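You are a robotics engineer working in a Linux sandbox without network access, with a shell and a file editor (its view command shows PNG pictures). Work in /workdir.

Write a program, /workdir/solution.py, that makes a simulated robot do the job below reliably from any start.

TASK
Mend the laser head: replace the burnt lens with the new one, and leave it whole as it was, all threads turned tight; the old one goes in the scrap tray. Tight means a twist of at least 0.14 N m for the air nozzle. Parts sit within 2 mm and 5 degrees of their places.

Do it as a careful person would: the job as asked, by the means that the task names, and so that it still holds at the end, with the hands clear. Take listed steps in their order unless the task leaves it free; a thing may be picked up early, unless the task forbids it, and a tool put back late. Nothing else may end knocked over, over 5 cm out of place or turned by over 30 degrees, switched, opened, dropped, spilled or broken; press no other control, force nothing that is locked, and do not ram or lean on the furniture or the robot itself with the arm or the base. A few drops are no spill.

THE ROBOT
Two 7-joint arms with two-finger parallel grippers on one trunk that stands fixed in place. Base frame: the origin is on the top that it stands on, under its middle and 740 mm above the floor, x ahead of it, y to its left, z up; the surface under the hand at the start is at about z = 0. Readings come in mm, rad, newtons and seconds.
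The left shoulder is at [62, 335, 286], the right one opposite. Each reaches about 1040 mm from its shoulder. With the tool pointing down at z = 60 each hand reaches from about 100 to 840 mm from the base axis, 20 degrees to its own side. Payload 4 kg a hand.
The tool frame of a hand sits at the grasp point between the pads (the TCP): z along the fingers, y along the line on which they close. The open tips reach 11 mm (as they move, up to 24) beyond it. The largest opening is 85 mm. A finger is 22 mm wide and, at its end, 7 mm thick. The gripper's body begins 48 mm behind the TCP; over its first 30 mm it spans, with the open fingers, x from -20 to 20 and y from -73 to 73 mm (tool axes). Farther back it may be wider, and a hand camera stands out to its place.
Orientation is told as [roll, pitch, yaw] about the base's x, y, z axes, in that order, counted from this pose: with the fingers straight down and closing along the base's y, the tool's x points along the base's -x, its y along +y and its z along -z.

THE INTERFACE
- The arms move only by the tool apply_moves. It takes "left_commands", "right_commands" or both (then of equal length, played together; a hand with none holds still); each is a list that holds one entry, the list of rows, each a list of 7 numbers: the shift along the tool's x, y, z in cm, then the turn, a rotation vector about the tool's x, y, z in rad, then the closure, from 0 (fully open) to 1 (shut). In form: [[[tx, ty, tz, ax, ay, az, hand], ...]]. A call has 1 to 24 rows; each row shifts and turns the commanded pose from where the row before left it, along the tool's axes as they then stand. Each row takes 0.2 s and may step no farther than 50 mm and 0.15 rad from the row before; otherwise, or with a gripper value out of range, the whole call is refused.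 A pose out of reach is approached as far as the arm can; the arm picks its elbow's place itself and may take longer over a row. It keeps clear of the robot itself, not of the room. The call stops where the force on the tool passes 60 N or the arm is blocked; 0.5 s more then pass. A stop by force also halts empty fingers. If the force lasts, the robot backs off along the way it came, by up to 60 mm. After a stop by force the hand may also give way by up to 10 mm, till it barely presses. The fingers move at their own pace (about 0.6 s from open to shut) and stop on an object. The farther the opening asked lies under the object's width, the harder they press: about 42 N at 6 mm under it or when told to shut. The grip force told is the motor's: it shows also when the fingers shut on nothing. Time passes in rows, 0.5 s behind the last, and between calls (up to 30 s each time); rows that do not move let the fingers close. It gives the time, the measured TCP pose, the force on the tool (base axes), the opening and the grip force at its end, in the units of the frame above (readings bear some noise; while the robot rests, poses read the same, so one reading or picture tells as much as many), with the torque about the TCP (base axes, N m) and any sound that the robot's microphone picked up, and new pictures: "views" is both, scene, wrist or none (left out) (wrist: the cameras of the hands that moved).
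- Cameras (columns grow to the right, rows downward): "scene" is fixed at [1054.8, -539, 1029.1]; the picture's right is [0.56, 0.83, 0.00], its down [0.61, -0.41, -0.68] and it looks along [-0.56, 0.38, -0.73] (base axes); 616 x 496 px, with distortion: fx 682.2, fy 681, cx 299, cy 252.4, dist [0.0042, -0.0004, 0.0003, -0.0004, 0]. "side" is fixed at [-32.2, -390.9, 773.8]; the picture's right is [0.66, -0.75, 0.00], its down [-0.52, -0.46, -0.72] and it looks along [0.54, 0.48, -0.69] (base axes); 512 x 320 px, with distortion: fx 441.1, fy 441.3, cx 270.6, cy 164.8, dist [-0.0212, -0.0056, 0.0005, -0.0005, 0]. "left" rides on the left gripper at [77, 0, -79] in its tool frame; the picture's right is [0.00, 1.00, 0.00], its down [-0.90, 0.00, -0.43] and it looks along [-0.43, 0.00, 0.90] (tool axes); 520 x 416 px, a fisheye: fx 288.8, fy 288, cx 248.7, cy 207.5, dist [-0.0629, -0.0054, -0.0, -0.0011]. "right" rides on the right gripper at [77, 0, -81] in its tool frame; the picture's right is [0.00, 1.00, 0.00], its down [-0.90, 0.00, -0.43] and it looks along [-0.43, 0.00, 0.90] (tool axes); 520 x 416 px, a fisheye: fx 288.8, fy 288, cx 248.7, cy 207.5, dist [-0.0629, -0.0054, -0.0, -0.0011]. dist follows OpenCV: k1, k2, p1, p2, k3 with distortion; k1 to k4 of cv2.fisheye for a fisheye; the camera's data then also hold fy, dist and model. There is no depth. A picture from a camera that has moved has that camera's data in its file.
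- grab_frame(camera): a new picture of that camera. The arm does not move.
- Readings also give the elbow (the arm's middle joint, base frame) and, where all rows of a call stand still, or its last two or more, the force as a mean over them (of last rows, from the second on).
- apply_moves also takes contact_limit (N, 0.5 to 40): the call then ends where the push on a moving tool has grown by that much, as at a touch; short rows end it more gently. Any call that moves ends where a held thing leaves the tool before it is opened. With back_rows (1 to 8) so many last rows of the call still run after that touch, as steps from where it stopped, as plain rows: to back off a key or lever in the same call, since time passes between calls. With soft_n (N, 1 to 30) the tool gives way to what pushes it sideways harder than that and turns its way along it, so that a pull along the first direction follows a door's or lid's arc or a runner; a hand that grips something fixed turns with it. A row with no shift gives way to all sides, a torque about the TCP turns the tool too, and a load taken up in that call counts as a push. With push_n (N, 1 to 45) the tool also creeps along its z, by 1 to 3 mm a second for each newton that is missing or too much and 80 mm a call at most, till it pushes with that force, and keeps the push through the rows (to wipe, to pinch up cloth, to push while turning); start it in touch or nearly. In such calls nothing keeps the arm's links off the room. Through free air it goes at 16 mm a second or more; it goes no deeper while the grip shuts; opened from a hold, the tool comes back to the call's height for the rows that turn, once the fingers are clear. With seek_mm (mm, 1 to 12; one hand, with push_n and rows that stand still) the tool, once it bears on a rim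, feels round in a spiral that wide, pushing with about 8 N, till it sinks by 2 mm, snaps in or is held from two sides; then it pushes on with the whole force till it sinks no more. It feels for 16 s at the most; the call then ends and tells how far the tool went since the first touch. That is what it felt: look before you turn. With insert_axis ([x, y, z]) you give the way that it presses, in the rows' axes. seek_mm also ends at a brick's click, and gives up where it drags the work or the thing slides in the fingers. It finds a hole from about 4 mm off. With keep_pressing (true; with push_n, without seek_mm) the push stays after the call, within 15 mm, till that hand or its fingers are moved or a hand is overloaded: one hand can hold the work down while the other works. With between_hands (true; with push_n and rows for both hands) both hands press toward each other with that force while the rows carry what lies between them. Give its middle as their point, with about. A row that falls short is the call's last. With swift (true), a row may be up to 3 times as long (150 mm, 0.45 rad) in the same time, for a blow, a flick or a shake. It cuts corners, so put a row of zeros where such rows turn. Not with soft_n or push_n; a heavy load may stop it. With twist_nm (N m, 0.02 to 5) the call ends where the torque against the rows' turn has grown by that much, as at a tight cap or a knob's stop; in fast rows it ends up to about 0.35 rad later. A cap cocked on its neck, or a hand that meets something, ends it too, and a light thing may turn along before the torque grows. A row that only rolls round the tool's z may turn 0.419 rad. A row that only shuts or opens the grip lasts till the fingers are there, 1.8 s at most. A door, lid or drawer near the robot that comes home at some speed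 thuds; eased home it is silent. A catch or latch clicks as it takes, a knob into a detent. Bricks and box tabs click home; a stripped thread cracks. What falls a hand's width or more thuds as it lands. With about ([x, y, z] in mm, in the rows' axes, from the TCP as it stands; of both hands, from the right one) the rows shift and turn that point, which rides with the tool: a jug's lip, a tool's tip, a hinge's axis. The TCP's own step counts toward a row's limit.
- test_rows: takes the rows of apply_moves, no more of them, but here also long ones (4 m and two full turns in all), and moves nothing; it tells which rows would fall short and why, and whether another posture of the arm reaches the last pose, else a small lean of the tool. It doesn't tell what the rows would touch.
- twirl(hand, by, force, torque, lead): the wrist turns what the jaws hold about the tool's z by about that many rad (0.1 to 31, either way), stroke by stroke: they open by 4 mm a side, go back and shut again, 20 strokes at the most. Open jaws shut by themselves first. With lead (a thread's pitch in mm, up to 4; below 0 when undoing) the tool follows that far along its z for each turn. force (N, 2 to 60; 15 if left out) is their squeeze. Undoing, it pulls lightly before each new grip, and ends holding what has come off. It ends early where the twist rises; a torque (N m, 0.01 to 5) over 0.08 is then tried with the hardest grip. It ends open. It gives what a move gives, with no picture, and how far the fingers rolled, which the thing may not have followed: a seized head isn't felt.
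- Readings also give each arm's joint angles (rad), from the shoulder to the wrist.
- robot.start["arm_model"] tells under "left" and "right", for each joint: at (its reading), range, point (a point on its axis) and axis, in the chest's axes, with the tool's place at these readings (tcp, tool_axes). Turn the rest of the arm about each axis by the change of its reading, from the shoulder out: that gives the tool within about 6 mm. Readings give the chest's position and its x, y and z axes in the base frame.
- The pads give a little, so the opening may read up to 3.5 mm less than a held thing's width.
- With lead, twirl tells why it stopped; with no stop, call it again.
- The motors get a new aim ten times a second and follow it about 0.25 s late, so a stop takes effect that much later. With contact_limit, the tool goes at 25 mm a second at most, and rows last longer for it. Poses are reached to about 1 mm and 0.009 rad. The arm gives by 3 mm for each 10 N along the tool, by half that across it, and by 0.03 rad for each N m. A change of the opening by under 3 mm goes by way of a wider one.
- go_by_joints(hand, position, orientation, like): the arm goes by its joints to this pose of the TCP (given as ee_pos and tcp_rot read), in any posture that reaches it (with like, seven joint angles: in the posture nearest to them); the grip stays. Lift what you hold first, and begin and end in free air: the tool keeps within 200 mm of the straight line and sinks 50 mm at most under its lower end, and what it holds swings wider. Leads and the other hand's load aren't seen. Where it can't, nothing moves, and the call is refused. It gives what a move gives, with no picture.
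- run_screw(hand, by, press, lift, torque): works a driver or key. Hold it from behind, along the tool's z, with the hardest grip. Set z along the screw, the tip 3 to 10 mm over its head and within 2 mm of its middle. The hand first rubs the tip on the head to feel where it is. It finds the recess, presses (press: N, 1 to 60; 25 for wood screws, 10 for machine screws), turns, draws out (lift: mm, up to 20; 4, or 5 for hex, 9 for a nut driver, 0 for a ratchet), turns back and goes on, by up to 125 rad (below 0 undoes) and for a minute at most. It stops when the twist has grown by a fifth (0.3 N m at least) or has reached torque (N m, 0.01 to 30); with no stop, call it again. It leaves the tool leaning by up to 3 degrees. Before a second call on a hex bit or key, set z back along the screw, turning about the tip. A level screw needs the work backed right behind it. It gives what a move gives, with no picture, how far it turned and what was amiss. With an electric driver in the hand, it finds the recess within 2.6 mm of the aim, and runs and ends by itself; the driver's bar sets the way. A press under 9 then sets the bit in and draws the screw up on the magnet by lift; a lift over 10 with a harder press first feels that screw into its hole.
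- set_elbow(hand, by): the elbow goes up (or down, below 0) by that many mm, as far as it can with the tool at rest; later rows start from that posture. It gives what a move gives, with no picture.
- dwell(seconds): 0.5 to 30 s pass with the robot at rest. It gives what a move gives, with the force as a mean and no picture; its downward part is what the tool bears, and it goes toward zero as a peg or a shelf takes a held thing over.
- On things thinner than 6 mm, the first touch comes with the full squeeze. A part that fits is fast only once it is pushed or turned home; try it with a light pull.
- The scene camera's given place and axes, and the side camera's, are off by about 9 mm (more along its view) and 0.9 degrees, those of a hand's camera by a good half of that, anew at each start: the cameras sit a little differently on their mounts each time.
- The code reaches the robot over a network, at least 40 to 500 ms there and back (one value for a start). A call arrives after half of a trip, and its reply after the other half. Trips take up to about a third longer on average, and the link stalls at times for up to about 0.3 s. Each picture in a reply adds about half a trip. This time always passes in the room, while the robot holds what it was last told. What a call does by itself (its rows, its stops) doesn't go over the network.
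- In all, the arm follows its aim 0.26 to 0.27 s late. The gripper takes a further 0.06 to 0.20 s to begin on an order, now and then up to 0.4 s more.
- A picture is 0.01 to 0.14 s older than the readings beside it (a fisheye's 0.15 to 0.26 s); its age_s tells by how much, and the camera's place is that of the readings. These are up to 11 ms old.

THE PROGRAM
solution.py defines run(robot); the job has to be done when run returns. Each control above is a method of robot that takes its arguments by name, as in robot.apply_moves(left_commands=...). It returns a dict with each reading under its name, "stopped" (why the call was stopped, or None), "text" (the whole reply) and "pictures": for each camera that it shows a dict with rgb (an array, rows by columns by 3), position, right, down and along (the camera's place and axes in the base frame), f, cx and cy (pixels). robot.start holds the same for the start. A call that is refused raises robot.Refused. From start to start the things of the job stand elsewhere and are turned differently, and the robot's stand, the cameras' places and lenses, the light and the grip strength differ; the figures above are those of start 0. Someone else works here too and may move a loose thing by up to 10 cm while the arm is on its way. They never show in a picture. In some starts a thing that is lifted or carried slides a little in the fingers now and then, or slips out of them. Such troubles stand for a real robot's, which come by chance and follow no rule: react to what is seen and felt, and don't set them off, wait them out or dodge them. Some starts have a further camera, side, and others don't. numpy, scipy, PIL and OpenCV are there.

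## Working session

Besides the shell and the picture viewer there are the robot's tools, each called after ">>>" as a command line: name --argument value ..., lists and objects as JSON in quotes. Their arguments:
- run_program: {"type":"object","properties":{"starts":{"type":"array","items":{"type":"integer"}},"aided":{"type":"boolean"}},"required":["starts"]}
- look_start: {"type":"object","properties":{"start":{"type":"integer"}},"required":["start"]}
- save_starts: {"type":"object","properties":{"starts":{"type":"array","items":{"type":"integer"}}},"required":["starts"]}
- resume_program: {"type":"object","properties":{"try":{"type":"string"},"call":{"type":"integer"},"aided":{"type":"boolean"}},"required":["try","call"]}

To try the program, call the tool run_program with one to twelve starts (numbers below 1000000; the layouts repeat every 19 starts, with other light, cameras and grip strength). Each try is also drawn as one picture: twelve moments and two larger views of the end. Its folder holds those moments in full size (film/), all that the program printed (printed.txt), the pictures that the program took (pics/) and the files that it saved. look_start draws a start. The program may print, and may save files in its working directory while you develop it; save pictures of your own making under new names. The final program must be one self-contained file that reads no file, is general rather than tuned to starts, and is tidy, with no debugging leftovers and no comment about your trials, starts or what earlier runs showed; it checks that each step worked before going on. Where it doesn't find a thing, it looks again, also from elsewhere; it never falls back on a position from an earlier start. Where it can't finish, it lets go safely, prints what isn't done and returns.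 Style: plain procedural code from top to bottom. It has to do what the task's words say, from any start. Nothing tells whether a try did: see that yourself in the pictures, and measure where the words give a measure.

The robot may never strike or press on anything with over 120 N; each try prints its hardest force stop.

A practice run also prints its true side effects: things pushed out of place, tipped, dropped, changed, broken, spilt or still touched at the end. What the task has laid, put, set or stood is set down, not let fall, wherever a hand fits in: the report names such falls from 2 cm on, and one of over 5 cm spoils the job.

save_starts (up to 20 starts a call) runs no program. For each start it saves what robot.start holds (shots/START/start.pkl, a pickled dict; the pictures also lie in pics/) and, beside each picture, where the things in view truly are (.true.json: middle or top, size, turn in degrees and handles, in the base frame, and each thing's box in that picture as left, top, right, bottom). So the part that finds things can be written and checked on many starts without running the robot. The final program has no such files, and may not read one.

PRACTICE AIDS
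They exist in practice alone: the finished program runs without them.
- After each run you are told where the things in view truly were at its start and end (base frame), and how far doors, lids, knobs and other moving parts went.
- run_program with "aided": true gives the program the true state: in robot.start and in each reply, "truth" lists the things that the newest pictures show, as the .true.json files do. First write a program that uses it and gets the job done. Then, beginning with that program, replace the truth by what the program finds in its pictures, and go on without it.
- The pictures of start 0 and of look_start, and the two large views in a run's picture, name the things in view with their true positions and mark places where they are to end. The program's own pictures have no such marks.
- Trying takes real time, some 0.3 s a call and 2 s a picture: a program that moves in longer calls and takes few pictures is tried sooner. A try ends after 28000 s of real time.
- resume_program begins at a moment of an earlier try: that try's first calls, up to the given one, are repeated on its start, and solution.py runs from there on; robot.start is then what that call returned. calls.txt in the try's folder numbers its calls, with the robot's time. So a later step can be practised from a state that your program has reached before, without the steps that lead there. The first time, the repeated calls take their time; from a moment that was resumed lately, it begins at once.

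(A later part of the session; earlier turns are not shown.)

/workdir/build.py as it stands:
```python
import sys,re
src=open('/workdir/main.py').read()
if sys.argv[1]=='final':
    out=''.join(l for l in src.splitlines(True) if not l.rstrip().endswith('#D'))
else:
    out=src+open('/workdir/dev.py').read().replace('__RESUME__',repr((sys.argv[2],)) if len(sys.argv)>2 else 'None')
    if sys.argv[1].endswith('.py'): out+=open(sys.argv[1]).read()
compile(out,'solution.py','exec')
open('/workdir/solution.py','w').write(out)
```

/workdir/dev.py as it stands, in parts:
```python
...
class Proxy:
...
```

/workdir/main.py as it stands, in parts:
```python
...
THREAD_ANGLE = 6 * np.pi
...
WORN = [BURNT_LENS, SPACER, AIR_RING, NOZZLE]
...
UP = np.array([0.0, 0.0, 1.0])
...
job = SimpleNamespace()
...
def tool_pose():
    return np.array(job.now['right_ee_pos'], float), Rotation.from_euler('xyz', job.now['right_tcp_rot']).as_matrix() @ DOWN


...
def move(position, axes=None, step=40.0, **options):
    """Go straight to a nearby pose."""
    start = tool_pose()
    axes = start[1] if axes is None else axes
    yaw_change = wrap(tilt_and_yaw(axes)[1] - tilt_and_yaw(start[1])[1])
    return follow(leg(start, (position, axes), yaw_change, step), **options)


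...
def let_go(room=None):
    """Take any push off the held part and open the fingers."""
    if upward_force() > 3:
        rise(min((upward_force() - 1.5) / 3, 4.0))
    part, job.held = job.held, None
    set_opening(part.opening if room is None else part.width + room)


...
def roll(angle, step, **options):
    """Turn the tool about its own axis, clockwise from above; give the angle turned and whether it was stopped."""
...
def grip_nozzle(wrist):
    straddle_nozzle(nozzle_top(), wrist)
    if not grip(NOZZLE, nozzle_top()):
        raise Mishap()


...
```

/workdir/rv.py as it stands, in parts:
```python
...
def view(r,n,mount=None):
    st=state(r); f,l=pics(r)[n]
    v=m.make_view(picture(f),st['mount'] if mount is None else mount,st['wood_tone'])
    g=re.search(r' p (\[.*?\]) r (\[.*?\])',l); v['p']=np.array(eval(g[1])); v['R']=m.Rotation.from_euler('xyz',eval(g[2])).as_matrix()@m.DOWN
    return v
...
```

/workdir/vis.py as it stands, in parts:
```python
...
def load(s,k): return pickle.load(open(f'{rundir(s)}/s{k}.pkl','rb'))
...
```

View /workdir/runs/029_start11/film.png

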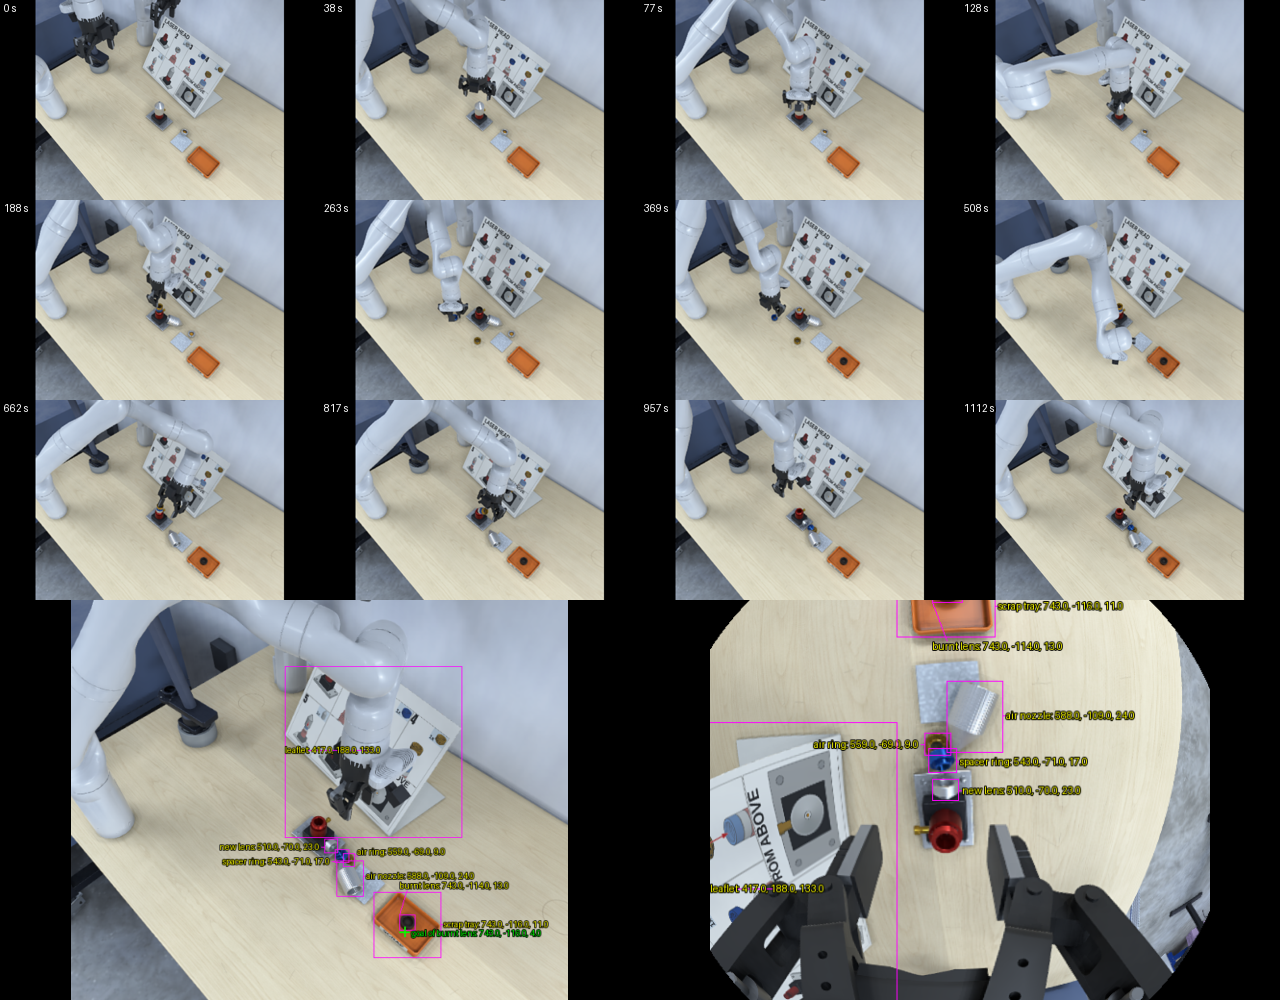

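```bash
cd /workdir && cat vis.py | head -20; cat > t11.py <<'E'
from rv import *
r='runs/029_start11'
ims=[]
for n in (105,109,288,318,322,330):
    v=view(r,n); ims.append(v['rgb'][:330,40:460])
im=np.vstack([np.hstack(ims[:3]),np.hstack(ims[3:])]); cv2.imwrite('a.png',im[...,::-1])
E
python t11.py; awk '$1>=262 && $1<=286' runs/029_start11/log.txt | cut -c1-150
```

```text
import numpy as np, cv2, pickle, glob
from scipy.spatial.transform import Rotation as Rot
from scipy import ndimage, optimize
def project(pic, pts, mount=None):
    axes = np.stack([pic['right'], pic['down'], pic['along']], 1)
    c = (np.asarray(pts,float) - pic['position']) @ axes
    if mount is not None:
        c = (c - mount[:3]) @ Rot.from_rotvec(mount[3:]).as_matrix()
    x, y, z = c[...,0], c[...,1], c[...,2]
    k = pic['dist']; r = np.hypot(x, y) + 1e-9
    if pic['model']=='fisheye':
        t = np.arctan2(r, z); t2=t*t
        s = t*(1+t2*(k[0]+t2*(k[1]+t2*(k[2]+t2*k[3]))))/r
    else:
        z=np.maximum(z,1.); q=np.minimum((r/z)**2,4); s=(1+q*(k[0]+q*k[1]))/z
    return np.stack([pic['cx']+pic['f']*s*x, pic['cy']+pic['fy']*s*y], -1)
def top(pic, c, z, half, res, mount=None, img=None):
    g=np.arange(-half,half+res/2,res)
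    X,Y=np.meshgrid(c[0]+g,c[1]+g,indexing='ij')
    uv=project(pic,np.stack([X,Y,np.full_like(X,z)],-1),mount).astype(np.float32)
 265   is_at air ring [ 0.45 -1.37  0.01] edge 8.752 colour 1.000
 265 == fit the air nozzle t 442.700 real 460
 266   pose [ 508.11 -110.65  170.  ] yaw -1.920 tilt [ 0. -0.] cost 0.002 rank 0
 269   see air nozzle [ 655.78 -121.4    74.      0.      0.  ] edge 7.013 match 0.635
 269   fallen [500.18 -64.58  21.     0.79  -1.36] 0.704
 269   tray [ 733.06 -113.68] [ 83.58 108.46] 84.289 7740.000
 270   pose [529.62 -47.58  26.  ] yaw -2.618 tilt [ 0. -0.] cost 130.305 rank 0
 276   grip air nozzle 41.400 43.900 hold [-35.88   0.     8.27] -1.568 [-2.2, 3.4, 10.3]
 278   pose [ 543.43 -151.01   45.37] yaw 2.094 tilt [-0. -0.] cost 1.129 rank 0
 282   set down -0.111 0.400
 284 == fit the air nozzle t 485.600 real 510
 285   pose [504.35 -92.47 170.  ] yaw 2.094 tilt [ 0. -0.] cost 0.001 rank 0
```

View /workdir/a.png

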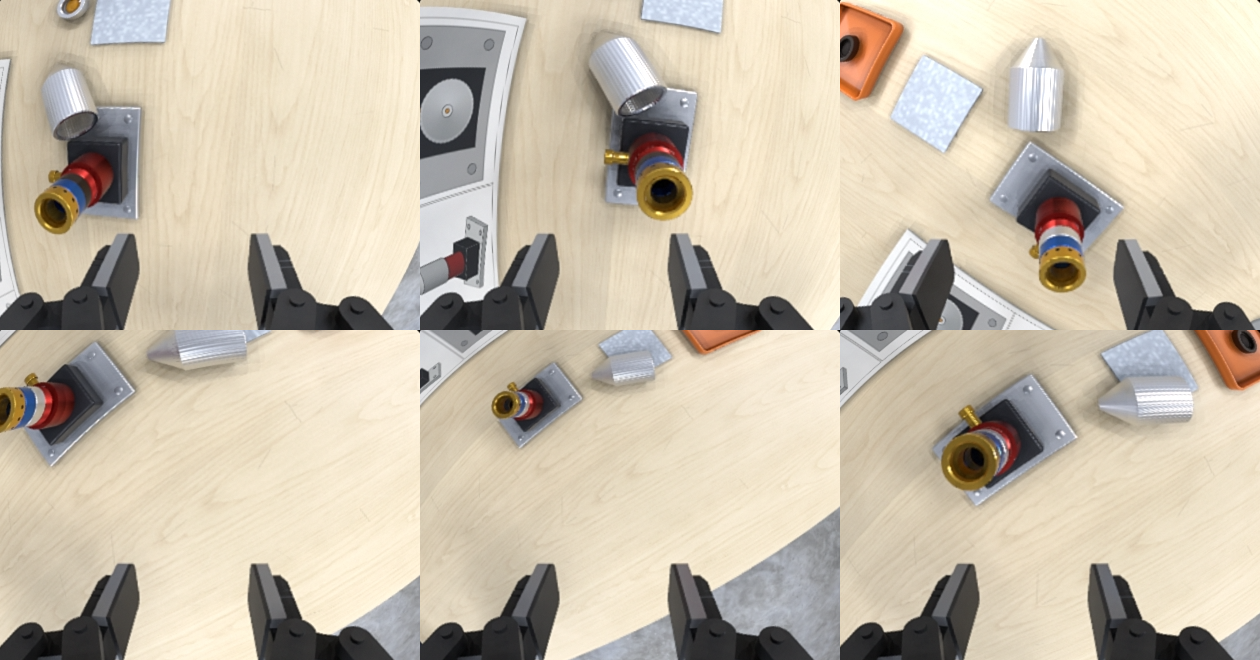

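```bash
cd /workdir && echo S16; awk '$1>=240 && $1<=276' runs/029_start16/log.txt | cut -c1-130; grep " pic " runs/029_start16/trace.txt | awk '$1>100 && $1<400' | grep -v "{}" | cut -c1-160; echo S2; awk '$1>=40 && $1<=185' runs/029_start2/log.txt | grep -v grip | cut -c1-110 | head -50
```

```text
S16
 243   two views [ 537.86 -223.22   11.7     0.      0.  ] 6.084 match 1.000 rim -0.108
 243 OVERTURNED air ring
 244   pose [ 522.84 -217.75   24.68] yaw 2.793 tilt [-0.34 -0.94] cost 190.259 rank 0
 250   grip air ring 30.100 34.800 hold [-11.87  -0.    27.1 ] -2.140 [0.2, -0.9, 0.2]
 251 SLIPPED air ring [ 522.2 -217.7   50.1] 20.500
 251 MISHAP fit the air ring
 251 == see where the parts are t 348.400 real 366
 254   pose [405.57 -39.11 221.  ] yaw 2.793 tilt [ 0. -0.] cost 0.001 rank 0
 257 ON HEAD air ring [478.71 -55.96 115.     0.     0.  ] 4.824 0.166
 258   pose [405.57 -39.11 209.  ] yaw 2.793 tilt [ 0. -0.] cost 0.004 rank 0
 261 ON HEAD spacer [472.86 -64.17 103.     0.     0.  ] 5.642 0.921
 262   pose [472.86 -64.17 117.5 ] yaw 2.793 tilt [ 0. -0.] cost 0.001 rank 0
 266   two views [472.62 -64.03  98.     0.     0.  ] 6.938 match 0.998 rim 0.523
 271   grip spacer 29.400 34.100 hold [-0.25  0.   16.  ] 0.005 [-0.5, -0.2, 2.8]
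 274   pose [ 448.13 -176.11   39.5 ] yaw 2.443 tilt [-0. -0.] cost 0.375 rank 0
 275 SOUND ['heard: thud']
 275 STOP stopped in row 8 (right hand): the held thing left the tool; the commanded pose is now the measured one
 275 SLIPPED spacer [ 447.7 -175.9  119.8] 20.500
 275 MISHAP see where the parts are
 275 == see where the parts are t 380.700 real 403
108 pic {'air ring': ([538.0, -223.0, 9.0], 180)}
151 pic {'spacer ring': ([447.0, -176.0, 9.0], 0)}
166 pic {'burnt lens': ([627.0, -89.0, 145.0], 1)}
176 pic {'burnt lens': ([705.0, -62.0, 13.0], 0)}
196 pic {'new lens': ([469.0, -62.0, 106.0], 0)}
207 pic {'new lens': ([472.0, -62.0, 79.0], 0)}
228 pic {'spacer ring': ([472.0, -64.0, 121.0], 2)}
234 pic {'new lens': ([472.0, -63.0, 79.0], 0), 'spacer ring': ([473.0, -63.0, 91.0], 0)}
257 pic {'air ring': ([535.0, -227.0, 9.0], 180)}
281 pic {'spacer ring': ([404.0, -118.0, 9.0], 0), 'air nozzle': ([358.0, -94.0, 37.0], 0)}
320 pic {'spacer ring': ([473.0, -64.0, 119.0], 0)}
329 pic {'new lens': ([472.0, -62.0, 79.0], 0), 'spacer ring': ([472.0, -62.0, 91.0], 0)}
357 pic {'air ring': ([447.0, -173.0, 15.0], 90)}
378 pic {'air ring': ([449.0, -176.0, 15.0], 90)}
394 pic {'air ring': ([452.0, -154.0, 9.0], 0)}
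S2
  42   roll 3.197 3.195 None -0.020 [336.7 179.3 110.6] [-0.3, -0.6, 0.0] j7 -0.908 [52.5, 50.8, 464.4]
  46   residuals [ 0.34  0.08 -0.14 -0.01  0.05  0.08  0.42  0.54 -0.11 -0.13 -0.09 -0.14 -0.18 -0.07  0.75  0
  46 calibrated [336.98 178.28 139.  ] [ 0.27 -3.89  2.96] [-6.69 -6.83  7.25] 0.252
  46   tray [283.14 -85.45] [103.83  83.08] 83.830 7520.000
  46   see new lens [210.59 144.53  17.     0.     0.  ] edge 8.924 match 0.861
  46 == take the air nozzle off t 62.500 real 62
  48   roll 0.796 0.797 None 0.030 [336.  178.3 109.7] [-0.3, 0.7, 0.0] j7 -1.662 [43.3, 60.7, 435.9]
  52   roll -0.600 -0.601 None 0.030 [337.2 178.5 105. ] [0.7, -2.1, -0.1] j7 -1.089 [51.7, 57.6, 454.1]
  53   roll -2.800 -2.801 None 0.020 [336.9 178.7 105.5] [2.1, 1.5, -3.2] j7 0.656 [306.8, -107.3, 541.5]
  55   roll 2.360 2.359 None 0.000 [337.2 178.8 106.4] [0.2, 0.8, 0.5] j7 -0.744 [71.8, 31.1, 500.1]
  58   roll -3.400 -3.402 None -0.040 [337.2 178.4 105.4] [1.6, 0.5, 3.5] j7 1.580 [341.4, -119.0, 518.5]
  60   roll 3.276 3.278 None -0.020 [336.2 178.4 104.5] [0.7, -0.5, 0.5] j7 -0.691 [85.6, 17.8, 525.1]
  63   roll -3.400 -3.407 None 0.000 [336.6 178.3 106.3] [-2.4, 2.3, 0.1] j7 1.653 [359.1, -123.1, 499.2]
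  65   roll 3.351 3.356 None -0.020 [337.3 176.9 106.6] [0.6, 0.2, -0.5] j7 -0.616 [84.8, 16.1, 516.5]
  68   roll -3.400 -3.407 None -0.040 [336.7 178.6 106.6] [-2.6, -2.4, 0.8] j7 1.721 [351.2, -125.2, 510.6]
  70   roll 3.400 3.403 None 0.010 [337.3 179.7 106.2] [0.0, -0.1, -0.4] j7 -0.618 [81.5, 25.0, 513.5]
  73   roll -3.400 -3.401 None 0.010 [336.9 178.5 108.4] [-0.1, 0.5, 1.3] j7 1.707 [355.3, -123.3, 506.1]
  75   roll 3.400 3.408 None -0.010 [336.8 177.6 108. ] [-0.3, -0.7, 0.4] j7 -0.616 [83.4, 22.7, 513.2]
  78   roll -2.230 -2.233 None -0.020 [336.2 179.2 108.2] [0.1, -0.2, 2.7] j7 1.356 [143.8, -23.2, 563.4]
  79   pull [ 1.6 -0.4  5.9] [-0.7, 0.3, -1.5] None
  82   roll 3.053 3.055 None -0.020 [335.5 178.7 108.7] [-0.6, 0.7, 0.8] j7 -1.328 [54.0, 51.6, 470.0]
  85   roll -0.800 -0.067 stopped in row 2 (right hand): the torque grew by the amount asked; the commanded po
  86   pull [0. 0. 0.] [-0.5, 0.5, 0.0] stopped in row 5 (right hand): the force on the tool changed by as muc
  89   roll 0.435 0.440 None 0.000 [337.1 178.2 108.5] [0.8, 0.2, 1.0] j7 -1.674 [51.3, 52.6, 456.5]
  92   roll -0.800 -0.138 stopped in row 3 (right hand): the torque grew by the amount asked; the commanded po
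  93   pull [0. 0. 0.] [0.0, -0.5, -0.8] stopped in row 5 (right hand): the force on the tool changed by as mu
  96   roll 0.155 0.155 None -0.010 [337.1 178.6 108.6] [-0.4, -0.1, -0.1] j7 -1.695 [52.4, 53.9, 464.5]
  99   roll -0.800 -0.145 stopped in row 3 (right hand): the torque grew by the amount asked; the commanded po
 100   pull [0. 0. 0.] [0.5, 0.6, 0.4] stopped in row 4 (right hand): the force on the tool changed by as much
 103   roll 0.141 0.141 None 0.000 [337.3 179.2 109.2] [-0.2, -0.3, 0.4] j7 -1.696 [54.9, 50.2, 464.7]
 106   roll -0.800 -0.143 stopped in row 3 (right hand): the torque grew by the amount asked; the commanded po
 107   pull [0.  0.  0.1] [-0.3, -0.3, -0.2] stopped in row 5 (right hand): the force on the tool changed by a
 110   roll 0.140 0.141 None -0.030 [336.9 178.  108. ] [-1.1, -0.7, -0.6] j7 -1.698 [53.1, 48.7, 468.4]
 113   roll -0.800 -0.147 stopped in row 3 (right hand): the torque grew by the amount asked; the commanded po
 114   pull [0. 0. 0.] [-0.6, -0.4, -0.5] stopped in row 4 (right hand): the force on the tool changed by as m
 117   roll 0.141 0.143 None 0.010 [336.7 178.2 108. ] [-0.1, 0.2, 0.5] j7 -1.700 [55.4, 47.4, 471.2]
 120   roll -0.800 -0.192 stopped in row 3 (right hand): the torque grew by the amount asked; the commanded po
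 121   pull [0. 0. 0.] [1.4, -2.5, 0.5] stopped in row 5 (right hand): the force on the tool changed by as muc
 124   roll 0.182 0.190 None -0.010 [338.  177.8 108.1] [0.1, 0.4, -0.2] j7 -1.702 [58.3, 44.9, 475.9]
 127   roll -0.800 -0.130 stopped in row 3 (right hand): the torque grew by the amount asked; the commanded po
 128   pull [0. 0. 0.] [0.1, -1.7, -0.6] stopped in row 6 (right hand): the force on the tool changed by as mu
 131   roll 0.117 0.116 None -0.020 [337.4 178.1 108.5] [0.2, 0.3, -0.2] j7 -1.695 [54.5, 44.6, 476.0]
 137   roll -0.800 -0.236 stopped in row 4 (right hand): the torque grew by the amount asked; the commanded po
 138   pull [0. 0. 0.] [-0.9, -1.4, 0.9] stopped in row 5 (right hand): the force on the tool changed by as mu
 141   roll 0.216 0.220 None -0.010 [335.7 179.6 108.3] [-0.5, 0.1, 0.1] j7 -1.696 [61.0, 43.4, 476.9]
 145   roll -0.800 -0.130 stopped in row 3 (right hand): the torque grew by the amount asked; the commanded po
 146   pull [0. 0. 0.] [0.3, -1.6, 0.3] stopped in row 6 (right hand): the force on the tool changed by as muc
 149   roll 0.126 0.130 None 0.000 [338.  177.2 108.8] [-0.3, 0.6, 0.3] j7 -1.696 [59.8, 43.9, 481.3]
 154   roll -0.800 -0.236 stopped in row 4 (right hand): the torque grew by the amount asked; the commanded po
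 155   pull [-0.1  0.1  0. ] [0.2, -1.3, -0.1] stopped in row 6 (right hand): the force on the tool changed by
```

```bash
cd /workdir && echo S14; awk '$1>=296 && $1<=345' runs/029_start14/log.txt | cut -c1-330; awk '$1>=308 && $1<=325' runs/029_start14/trace.txt | cut -c1-230; echo S17;  awk '$1<=110' runs/029_start17/log.txt | cut -c1-130 | head -30
```

```text
S14
 296   grip air nozzle 41.100 30.600 hold [  0.1  -0.  -34.5] 0.002 [0.6, -0.4, 0.8]
 300   hold air nozzle [  0.1  -0.  -34.5] shift [0.97 0.09 0.  ] lean 0.046 edge 12.904
 301   pose [337.19 178.09 107.5 ] yaw -0.524 tilt [0. 0.] cost 0.080 rank 0
 304   hold air nozzle [  0.1    0.09 -34.5 ] shift [ 1.04 -0.23  0.  ] lean 0.049 edge 12.556
 309   above [-0.37  0.97 45.7 ]
 313   down [-0.08  0.12  3.3 ] [1.2, -0.6, 0.3]
 315   down [-0.02  0.08  3.3 ] [0.5, -1.0, 0.8]
 316 SEEK air nozzle [ 0.21 -0.29  2.4 ] [-3.4, -2.5, 8.8] t the tool's z of: [5.236, -2.094]
 317 STOP stopped in row 14 (right hand): the arm was blocked; the commanded pose is now the measured one
 319   hold air nozzle [  0.1   -0.15 -34.5 ] shift [5.33 0.   0.08] lean -0.071 edge 11.917
 319 SLID air nozzle [5.33 0.   0.08] -0.071 13.045 [  0.16  -0.45 -31.26] [ 0.02  0.   -1.  ]
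 320   pose [223.81 156.78  42.74] yaw -0.524 tilt [0.01 0.02] cost 0.937 rank 0
 321 STOP stopped in row 4 (right hand): the force on the tool passed its limit at 60 N (the readings are from after the stop); the commanded pose is now the measured one
 321 TRAVEL SHORT [223.81 156.78 122.74] [337.5 178.3 118.6] stopped in row 4 (right hand): the force on the tool passed its limit at 60 N (the readings are from after the stop); the commanded pose is now the measured one
 322 STOP stopped in row 2 (right hand): the arm was blocked; the commanded pose is now the measured one
 324 STOP stopped in row 7 (right hand): the held thing left the tool; the commanded pose is now the measured one
 324 SLIPPED air nozzle [253.7 170.3 175.7] 32.600
 324 MISHAP fit the air nozzle
 324 == see where the parts are t 496.400 real 559
 327   pose [397.82 143.18 252.  ] yaw -0.524 tilt [ 0. -0.] cost 0.003 rank 0
 330 ON HEAD air nozzle [337.38 178.74 160.     0.     0.  ] 11.843 0.838
 330   is_at air ring [-2.43  7.76  0.04] edge 2.994 colour 0.000
 331   pose [337.38 178.74 126.  ] yaw -0.524 tilt [ 0. -0.] cost 0.002 rank 0
 335   two views [337.42 178.05 141.07   0.     0.  ] 12.215 match 0.583 rim -0.003
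 335 == turn the air nozzle tight t 508.100 real 572
 345   grip air nozzle 41.100 30.400 hold [  0.36  -0.   -33.1 ] 0.002 [0.2, 0.2, 0.5]
308 apply 1  t 453.9 p [337.6, 177.0, 153.4] r [0.002, 0.001, -0.524] F [-0.8, -0.5, -1.0] Tz 0.0 w 41.1 j7 1.593 el 590.5 
309 apply 1  t 454.8 p [337.0, 179.3, 153.2] r [0.002, 0.001, -0.524] F [-0.9, -0.4, -0.3] Tz -0.01 w 41.1 j7 1.59 el 586.7 
310 apply 24 {'contact_limit': 4.0} t 459.8 p [337.4, 179.3, 117.1] r [0.002, 0.009, -0.523] F [-0.1, -0.5, 0.0] Tz -0.03 w 41.1 j7 1.595 el 575.4 stopped in row 22 (right hand): the force on the tool changed by as much as was ask
311 apply 7 {'contact_limit': 4.0} t 461.1 p [337.2, 178.8, 116.4] r [0.0, 0.006, -0.524] F [1.0, -1.1, -1.2] Tz 0.0 w 41.1 j7 1.59 el 577.5 stopped in row 3 (right hand): the force on the tool changed by as much as was asked; the
312 apply 6 {'contact_limit': 4.0} t 462.8 p [337.2, 178.5, 110.8] r [0.002, 0.004, -0.524] F [0.3, -0.7, 0.4] Tz -0.02 w 41.1 j7 1.59 el 574.9 stopped in row 5 (right hand): the force on the tool changed by as much as was asked; 
313 apply 4 {'contact_limit': 4.0} t 464.1 p [337.2, 178.5, 110.8] r [0.002, 0.004, -0.524] F [1.2, -0.6, 0.3] Tz -0.02 w 41.1 j7 1.588 el 574.9 stopped in row 3 (right hand): the force on the tool changed by as much as was asked;
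314 apply 4 {'contact_limit': 4.0} t 465.4 p [337.2, 178.5, 110.8] r [0.002, 0.006, -0.524] F [0.2, -0.6, 0.3] Tz 0.01 w 41.1 j7 1.588 el 575.3 stopped in row 3 (right hand): the force on the tool changed by as much as was asked; 
315 apply 4 {'contact_limit': 4.0} t 466.7 p [337.2, 178.5, 110.8] r [0.002, 0.006, -0.524] F [0.5, -1.0, 0.8] Tz 0.01 w 41.1 j7 1.588 el 575.3 stopped in row 3 (right hand): the force on the tool changed by as much as was asked; 
316 apply 2 {'push_n': 8, 'seek_mm': 3, 'insert_axis': [-0.0020000236668106823, 0.0, 0.999997999950666]} t 484.0 p [337.2, 178.4, 109.9] r [0.005, 0.016, -0.569] F [-3.4, -2.5, 8.8] Tz 0.04 w 41.1 j7 1.536 el 575.2 
317 apply 14  t 488.0 p [337.3, 178.2, 110.5] r [-0.009, 0.015, -0.569] F [0.6, -0.8, -0.1] Tz 0.02 w 41.1 j7 1.525 el 575.7 stopped in row 14 (right hand): the arm was blocked; the commanded pose is now the measured one
318 dwell  {'seconds': 0.5} t 489.1 p [337.3, 178.2, 110.5] r [-0.009, 0.015, -0.569] F [0.0, 0.6, 0.5] Tz 0.02 w 41.1 j7 1.525 el 571.9 
319 pic {'new lens': ([336.0, 179.0, 79.0], 0), 'air nozzle': ([337.0, 179.0, 105.0], 0)}
320 test every row is in reach
321 apply 8  t 491.8 p [337.5, 178.3, 118.6] r [-0.019, 0.007, -0.571] F [0.3, 0.8, 0.3] Tz -0.02 w 41.3 j7 1.508 el 575.0 stopped in row 4 (right hand): the force on the tool passed its limit at 60 N (the readings are from after 
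322 apply 2  t 493.3 p [337.4, 178.6, 119.4] r [-0.037, 0.007, -0.57] F [-0.3, -1.2, 0.5] Tz -0.02 w 41.3 j7 1.499 el 572.0 stopped in row 2 (right hand): the arm was blocked; the commanded pose is now the measured one
323 set_e  {'hand': 'right', 'by': 150} t 494.5 p [337.5, 178.6, 119.3] r [-0.04, 0.009, -0.571] F [-1.8, -3.2, -1.1] Tz -0.02 w 41.3 j7 1.501 el 570.6 
324 apply 8  t 496.4 p [253.7, 170.3, 175.7] r [-0.021, 0.037, -0.525] F [-1.5, 0.7, -1.1] Tz 0.03 w 32.6 j7 1.431 el 620.1 stopped in row 7 (right hand): the held thing left the tool; the commanded pose is now the measured one
325 apply 1  t 497.5 p [255.0, 170.6, 176.6] r [-0.017, 0.033, -0.529] F [-0.2, 0.3, -0.2] Tz 0.03 w 47.3 j7 1.429 el 618.6 
S17
   0 == find the laser head t 0.000 real 0
   1 left [352.4, 444.7, 449.3] [62.3, 338.0, 707.5] None
   8 head [284. 168.   0.] [284. 172. 139.]
  29   residuals [  0.27  -0.46  -0.21  -0.01 -34.53  30.93   0.18  -0.06   0.13  -0.01   0.1   -0.12  -0.17   0.32]
  29 calibrated [286.99 178.32 139.  ] [ 1.81  0.51 -5.78] [ 1.12 13.12 -0.33] 10.368
  33 left [352.4, 444.8, 449.3] [61.4, 335.9, 707.3] None
  40 head [284. 168.   0.] [284. 176. 139.]
  61   residuals [  0.19  -0.47  -0.21  -0.   -51.98   3.56   0.26  -0.07   0.06  -0.02   0.12  -0.13  -0.11   0.37]
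  61 calibrated [286.98 178.3  139.  ] [ 2.18  0.2  -5.31] [-0.26 10.84  4.76] 11.652
  65 left [352.5, 444.6, 450.3] [65.2, 334.7, 706.4] None
  66 TRAVEL SHORT [-16.   8. 300.] [ 29.7  -1.5 339.7] None
  69 TRAVEL SHORT [-16.   8. 300.] [ 24.5  -0.9 360.3] None
  71 == find the laser head t 136.300 real 104
  72 left [352.5, 444.7, 450.3] [65.2, 335.0, 708.1] None
  79 head [284. 168.   0.] [284. 176. 139.]
 100   residuals [ 0.23  0.06  0.04  0.2   0.18 -0.26 -0.34 -0.13  0.21  0.02 -0.43  0.12 -0.12 -0.04]
 100 calibrated [286.84 178.43 139.  ] [ 2.4  -0.86 -6.3 ] [-6.81  9.54  1.79] 0.192
 109   roll 3.150 3.153 None 0.010 [286.3 179.  109.9] [0.1, 0.6, 0.3] j7 -0.705 [25.7, 28.0, 507.5]
```

```bash
cd /workdir && awk '$1>=156 && $1<=200' runs/029_start2/log.txt | cut -c1-130; awk '$1>=78 && $1<=87' runs/029_start2/trace.txt | cut -c1-200;  awk '$1>=156 && $1<=185' runs/029_start2/trace.txt | cut -c1-170; grep -h pull runs/02[89]_*/log.txt | grep None | cut -c1-50 | paste - - -
```

```text
 156 == see where the parts are t 219.600 real 203
 161   pose [301.98 238.9  252.  ] yaw 2.094 tilt [ 0. -0.] cost 0.019 rank 0
 164 ON HEAD air nozzle [337.55 177.25 160.     0.     0.  ] 10.687 0.765
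 164   is_at air ring [ 7.36 -0.78  0.01] edge 3.012 colour 0.000
 165   pose [337.55 177.25 126.  ] yaw 2.094 tilt [ 0. -0.] cost 0.002 rank 0
 169   two views [337.03 178.21 142.15  -0.    -0.  ] 13.188 match 0.849 rim 0.003
 169 == take the air nozzle off t 233.400 real 217
 179   grip air nozzle 40.800 18.800 hold [  0.04   0.   -34.2 ] 0.002 [-0.7, -0.4, 0.1]
 180   roll -0.800 -0.178 stopped in row 3 (right hand): the torque grew by the amount asked; the commanded pose is now the measur
 181   pull [0.2 0.5 0.3] [0.2, 0.2, -0.1] stopped in row 5 (right hand): the force on the tool changed by as much as was asked; t
 184   roll 0.244 0.248 None 0.040 [337.1 177.1 107.5] [0.0, -0.2, -0.8] j7 -1.674 [60.0, 41.3, 480.9]
 187   grip air nozzle 41.200 23.600 hold [ -0.2  -0.  -34.4] 0.002 [-1.4, 0.1, -0.6]
 188   roll -0.800 -0.800 None -0.010 [337.3 178.4 107.7] [2.8, -0.2, 0.3] j7 -0.942 [72.2, 27.3, 505.9]
 189   pull [-2.  -0.3  7.1] [-0.2, 0.3, -1.6] None
 193   hold air nozzle [  0.   0. -34.] shift [-1.33  0.12  0.  ] lean -0.003 edge 10.595
 194   pose [232.12  76.07  40.  ] yaw 2.618 tilt [-0. -0.] cost 0.124 rank 0
 198   set down -0.489 0.300
 200 == take the air ring off t 279.100 real 262
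78 apply 15 {'twist_nm': 0.12} t 127.2 p [336.2, 179.2, 108.2] r [0.002, 0.002, -0.99] F [0.1, -0.2, 2.7] Tz -0.02 w 40.9 j7 1.356 el 563.4 
79 apply 9 {'contact_limit': 6} t 129.6 p [337.8, 178.8, 114.1] r [0.0, 0.0, -0.992] F [-0.7, 0.3, -1.5] Tz 0.0 w 40.9 j7 1.353 el 562.9 
80 apply 1  t 130.4 p [336.8, 179.1, 108.2] r [0.002, 0.0, -0.992] F [2.6, 0.1, -2.4] Tz -0.03 w 40.9 j7 1.353 el 562.2 
81 apply 1  t 131.7 p [335.8, 178.6, 109.1] r [0.002, 0.0, -0.992] F [-0.4, 0.4, 0.4] Tz 0.0 w 70.0 j7 1.353 el 562.0 
82 apply 8  t 135.1 p [335.5, 178.7, 108.7] r [0.0, 0.0, 2.236] F [-0.6, 0.7, 0.8] Tz -0.02 w 70.0 j7 -1.328 el 470.0 
83 apply 1  t 136.1 p [337.1, 178.3, 108.1] r [0.002, 0.0, 2.241] F [0.5, -0.4, 0.0] Tz 0.0 w 70.0 j7 -1.323 el 468.1 
84 apply 1  t 137.8 p [337.3, 178.0, 108.3] r [0.002, 0.0, 2.239] F [0.8, -2.8, 0.0] Tz 0.02 w 41.4 j7 -1.323 el 468.1 
85 apply 6 {'twist_nm': 0.12} t 138.8 p [336.5, 179.0, 108.4] r [0.002, -0.002, 2.306] F [-0.2, 0.6, -0.2] Tz -0.02 w 41.5 j7 -1.267 el 474.3 stopped in row 2 (right hand): the torque grew by the amou
86 apply 9 {'contact_limit': 6} t 140.4 p [336.5, 179.0, 108.4] r [0.002, -0.002, 2.306] F [-0.5, 0.5, 0.0] Tz 0.02 w 41.5 j7 -1.269 el 474.3 stopped in row 5 (right hand): the force on the tool chang
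87 apply 1  t 141.2 p [336.5, 179.0, 108.4] r [0.002, -0.002, 2.306] F [-1.5, 2.3, 0.3] Tz -0.02 w 41.5 j7 -1.267 el 474.3 
156 apply 1  t 219.6 p [336.6, 179.5, 108.3] r [0.002, 0.003, 2.133] F [0.8, -0.6, 0.5] Tz -0.05 w 40.8 j7 -1.478 el 486.8 
157 apply 1  t 220.8 p [336.5, 179.5, 108.4] r [0.002, 0.003, 2.133] F [0.7, 0.7, -0.5] Tz -0.02 w 70.7 j7 -1.478 el 486.8 
158 apply 7  t 222.8 p [336.8, 179.5, 178.1] r [0.0, 0.003, 2.133] F [-1.4, -0.7, 0.4] Tz 0.01 w 70.7 j7 -1.539 el 524.8 
159 apply 1  t 223.8 p [336.0, 178.9, 177.7] r [0.0, 0.003, 2.133] F [0.4, 1.3, -0.8] Tz 0.03 w 48.6 j7 -1.538 el 522.2 
160 apply 4  t 225.2 p [334.2, 180.6, 207.2] r [0.0, 0.003, 2.133] F [0.6, -1.1, -0.4] Tz 0.0 w 48.6 j7 -1.562 el 531.3 
161 test every row is in reach
162 apply 5  t 227.2 p [303.8, 237.7, 249.4] r [0.005, 0.003, 2.091] F [0.4, 1.2, 0.0] Tz -0.01 w 48.6 j7 -1.815 el 517.6 
163 dwell  {'seconds': 0.5} t 228.3 p [303.8, 237.6, 249.6] r [0.005, 0.002, 2.091] F [-0.3, 0.6, -0.9] Tz -0.01 w 48.6 j7 -1.815 el 517.6 
164 pic {'air nozzle': ([337.0, 178.0, 105.0], 0)}
165 test every row is in reach
166 apply 1  t 230.7 p [303.8, 237.6, 249.5] r [0.005, 0.002, 2.091] F [-0.8, -0.1, -0.4] Tz 0.01 w 70.5 j7 -1.815 el 517.6 
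167 apply 5  t 232.3 p [337.7, 178.0, 203.2] r [-0.002, 0.002, 2.093] F [-0.3, -1.2, 0.0] Tz 0.0 w 70.5 j7 -1.587 el 528.3 
168 dwell  {'seconds': 0.5} t 233.4 p [337.9, 178.0, 203.8] r [-0.003, 0.002, 2.091] F [0.4, 0.1, 0.6] Tz 0.01 w 70.5 j7 -1.588 el 528.3 
169 pic {}
170 apply 1  t 235.5 p [337.8, 178.0, 203.7] r [-0.003, 0.002, 2.091] F [-0.3, -0.1, 0.4] Tz -0.02 w 70.5 j7 -1.588 el 528.3 
171 apply 3  t 236.8 p [337.1, 179.0, 179.7] r [-0.003, 0.002, 1.986] F [0.3, -0.8, 0.7] Tz -0.06 w 70.5 j7 -1.672 el 518.3 
172 apply 2  t 237.8 p [335.9, 178.1, 166.2] r [0.0, -0.007, 1.977] F [0.5, 1.1, 0.5] Tz -0.01 w 70.5 j7 -1.655 el 511.0 
173 apply 1  t 238.6 p [337.1, 177.8, 167.0] r [0.007, 0.005, 1.977] F [0.2, 0.0, 0.6] Tz -0.02 w 70.5 j7 -1.665 el 508.5 
174 apply 8 {'contact_limit': 8.0} t 241.6 p [338.5, 179.9, 107.0] r [0.007, 0.004, 1.977] F [-0.8, 0.3, -0.9] Tz 0.01 w 70.5 j7 -1.63 el 486.2 
175 apply 1  t 242.4 p [337.7, 177.9, 108.2] r [-0.002, 0.002, 1.978] F [0.2, 0.6, 0.6] Tz 0.0 w 70.5 j7 -1.621 el 487.0 
176 apply 1  t 243.2 p [336.3, 178.1, 107.9] r [-0.002, 0.002, 1.978] F [0.6, -0.1, 0.0] Tz 0.01 w 70.5 j7 -1.623 el 487.1 
177 apply 1  t 244.1 p [337.7, 178.6, 107.9] r [0.0, -0.007, 1.977] F [0.3, 0.0, -0.8] Tz 0.02 w 70.5 j7 -1.618 el 488.7 
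178 apply 1  t 244.9 p [336.9, 178.2, 107.9] r [-0.003, 0.002, 1.978] F [-0.3, 0.4, -0.3] Tz 0.01 w 70.5 j7 -1.623 el 486.6 
179 apply 1  t 246.1 p [337.1, 178.3, 107.8] r [-0.003, 0.002, 1.978] F [-0.7, -0.4, 0.1] Tz 0.01 w 40.8 j7 -1.623 el 486.6 
180 apply 6 {'twist_nm': 0.12} t 247.3 p [337.6, 177.2, 107.5] r [-0.002, 0.0, 2.156] F [-0.4, 0.2, 0.3] Tz -0.01 w 40.8 j7 -1.454 el 493.6 stopped in row 3 (right hand):
181 apply 9 {'contact_limit': 6} t 248.8 p [337.8, 177.7, 107.8] r [0.0, 0.002, 2.156] F [0.2, 0.2, -0.1] Tz -0.01 w 40.8 j7 -1.457 el 494.1 stopped in row 5 (right hand)
182 apply 1  t 249.6 p [337.8, 177.7, 107.6] r [0.0, 0.0, 2.154] F [-0.9, 0.4, 0.6] Tz -0.01 w 40.8 j7 -1.456 el 492.2 
183 apply 1  t 250.8 p [337.8, 177.7, 107.6] r [0.0, 0.0, 2.154] F [0.1, -0.9, -0.2] Tz -0.03 w 70.7 j7 -1.456 el 492.2 
184 apply 1  t 251.7 p [337.1, 177.1, 107.5] r [-0.002, 0.0, 1.906] F [0.0, -0.2, -0.8] Tz 0.04 w 70.7 j7 -1.674 el 480.9 
185 apply 1  t 252.5 p [338.5, 177.9, 108.8] r [0.0, 0.0, 1.909] F [-0.2, -0.3, -0.2] Tz 0.0 w 70.7 j7 -1.674 el 481.2 
  78   pull [-0.5  0.6  6.6] [-0.4, 0.5, -0.3] Non	  80   pull [-0.1 -0.2  7.2] [0.4, 0.0, 0.1] None	  78   pull [ 0.9 -1.2  7.9] [0.6, -0.1, -0.8] Non
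  81   pull [-0.1  1.1  8.2] [0.1, 0.0, -0.9] None	  75   pull [-0.3  0.4  7.4] [0.2, 0.1, -0.6] None	  81   pull [-0.2  0.5  7. ] [0.1, -0.2, -0.8] Non
  75   pull [0.3 0.3 7.3] [0.5, -0.6, -0.4] None	  83   pull [0.  0.1 8.8] [-0.2, -0.1, -0.5] None	  81   pull [ 1.9 -0.2  7. ] [-0.3, -0.1, -1.1] No
  86   pull [1.2 0.7 7.6] [-0.1, 0.8, -0.3] None	  77   pull [ 0.3 -0.6  7.7] [-0.1, 0.2, -1.2] Non	  77   pull [0.7 0.3 7.4] [0.4, -0.5, -1.4] None
 107   pull [0.  0.1 8. ] [1.0, 0.1, 0.0] None	  78   pull [-0.4 -0.7  8.7] [0.1, -0.5, -0.9] Non	  80   pull [0.9 0.1 6.8] [0.1, 0.0, -1.3] None
  82   pull [-0.9  0.2  7.7] [-0.1, 0.1, -1.0] Non	  82   pull [-0.2 -0.4  5.5] [0.2, 0.3, -1.1] None	 103   pull [-0.3  1.2  7.3] [-0.3, 0.2, -0.2] Non
  83   pull [ 0.2 -1.6  6.9] [0.4, 0.2, -0.7] None	  76   pull [ 1.  -0.5  8.4] [0.5, -0.3, -1.7] Non	 150   pull [-0.6  0.2  7.4] [0.0, 0.5, -1.3] None
  79   pull [ 1.6 -0.4  5.9] [-0.7, 0.3, -1.5] Non	 189   pull [-2.  -0.3  7.1] [-0.2, 0.3, -1.6] Non	  76   pull [ 0.4 -0.1  8.5] [0.6, -0.1, -0.6] Non
  83   pull [1.  0.4 6.5] [0.6, -1.2, -0.1] None	  80   pull [ 0.  -0.1  7.8] [-1.7, 0.1, -0.2] Non	  79   pull [0.7 0.4 8.2] [0.1, -0.2, -0.9] None
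```

```bash
cd /workdir && ls runs/029_start2/state_* | head -3; cat > x1.py <<'E'

def run(robot):
    p = Proxy(robot)
    vars(job).update(robot=p, now=dict(robot.start), closure=0.2, mount=np.zeros(6), wood_tone=None, held=None)
    st = pickle.load(open('/workdir/runs/029_start2/state_046.pkl', 'rb')); st.pop('n'); vars(job).update(st)
    job.stack = list(WORN); job.missing = []; job.held = job.lost = None; job.undone = THREAD_ANGLE
    def pull():
        position = tool_pose()[0]
        move(position + 8 * UP, step=1.0, contact_limit=6)
        d = tool_pose()[0][2] - position[2]
        print('pull', round(d, 1), job.now['right_wrist_force'])
        move(position)
    def rl(a, **o):
        print('roll', a, roll(a, 0.15, **o), job.now['right_torque'][2])
    grip_nozzle(0.0)
    pull()
    for a in (0.3, 0.8, 1.6):
        rl(a, twist_nm=0.12); rl(-a - 0.6, twist_nm=0.12); pull()
        let_go(); grip_nozzle(0.0); pull()
    rl(-0.6, twist_nm=0.3); pull()
    let_go(); grip_nozzle(0.0); pull()
    rl(-0.6, twist_nm=0.3); pull()
E
python build.py x1.py
```

```text
runs/029_start2/state_000.pkl
runs/029_start2/state_046.pkl
runs/029_start2/state_156.pkl
```

>>> resume_program --try "029_start2" --call 81 --aided true

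```text
start 2: the program ran to its end; ended at 208 s after 57 calls; force stops 0; side effects: head nozzle is still touched; picture: runs/030_start2/film.png
truly, at the start (base frame, mm): new lens middle [211.0, 145.0, 9.0], turned 141.0 degrees; air nozzle middle [337.0, 178.0, 102.0], turned -96.0 degrees; head scrap top [283.0, -92.0, 4.0], turned -96.0 degrees; leaflet middle [559.0, 246.0, 133.0], turned -112.0 degrees; scrap tray middle [283.0, -92.0, 11.0], turned -96.0 degrees
truly, at the end (base frame, mm): new lens middle [211.0, 145.0, 9.0], turned 141.0 degrees; air nozzle middle [337.0, 178.0, 105.0], turned 51.0 degrees; head scrap top [283.0, -92.0, 4.0], turned -96.0 degrees; leaflet middle [559.0, 246.0, 133.0], turned -112.0 degrees; scrap tray middle [283.0, -92.0, 11.0], turned -96.0 degrees
pull 0.0 [0.0, -0.7, 0.2]
roll 0.3 (np.float64(0.29499999999999993), False) 0.02
roll -0.8999999999999999 (np.float64(-0.11500000000000021), True) 0.0
pull -0.1 [-1.0, 0.4, -0.2]
pull 7.4 [-0.1, -0.2, -1.3]
roll 0.8 (np.float64(0.8061913072190858), False) 0.03
roll -1.4 (np.float64(-1.3982078072823363), False) 0.01
pull 7.8 [0.5, 0.5, -0.8]
pull 7.9 [0.6, -0.1, 0.2]
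roll 1.6 (np.float64(1.6011928072008361), False) 0.03
roll -2.2 (np.float64(-2.200192807200837), False) -0.03
pull 8.2 [-0.5, -0.2, -0.4]
pull 0.1 [-0.7, -0.5, -0.2]
roll -0.6 (np.float64(-0.6070050000120837), False) -0.02
pull 8.7 [-0.4, -0.1, 0.0]
pull 0.0 [-0.4, -0.3, 0.5]
roll -0.6 (np.float64(-0.598994499991333), False) -0.02
pull 7.4 [-0.1, -0.1, -1.2]
```

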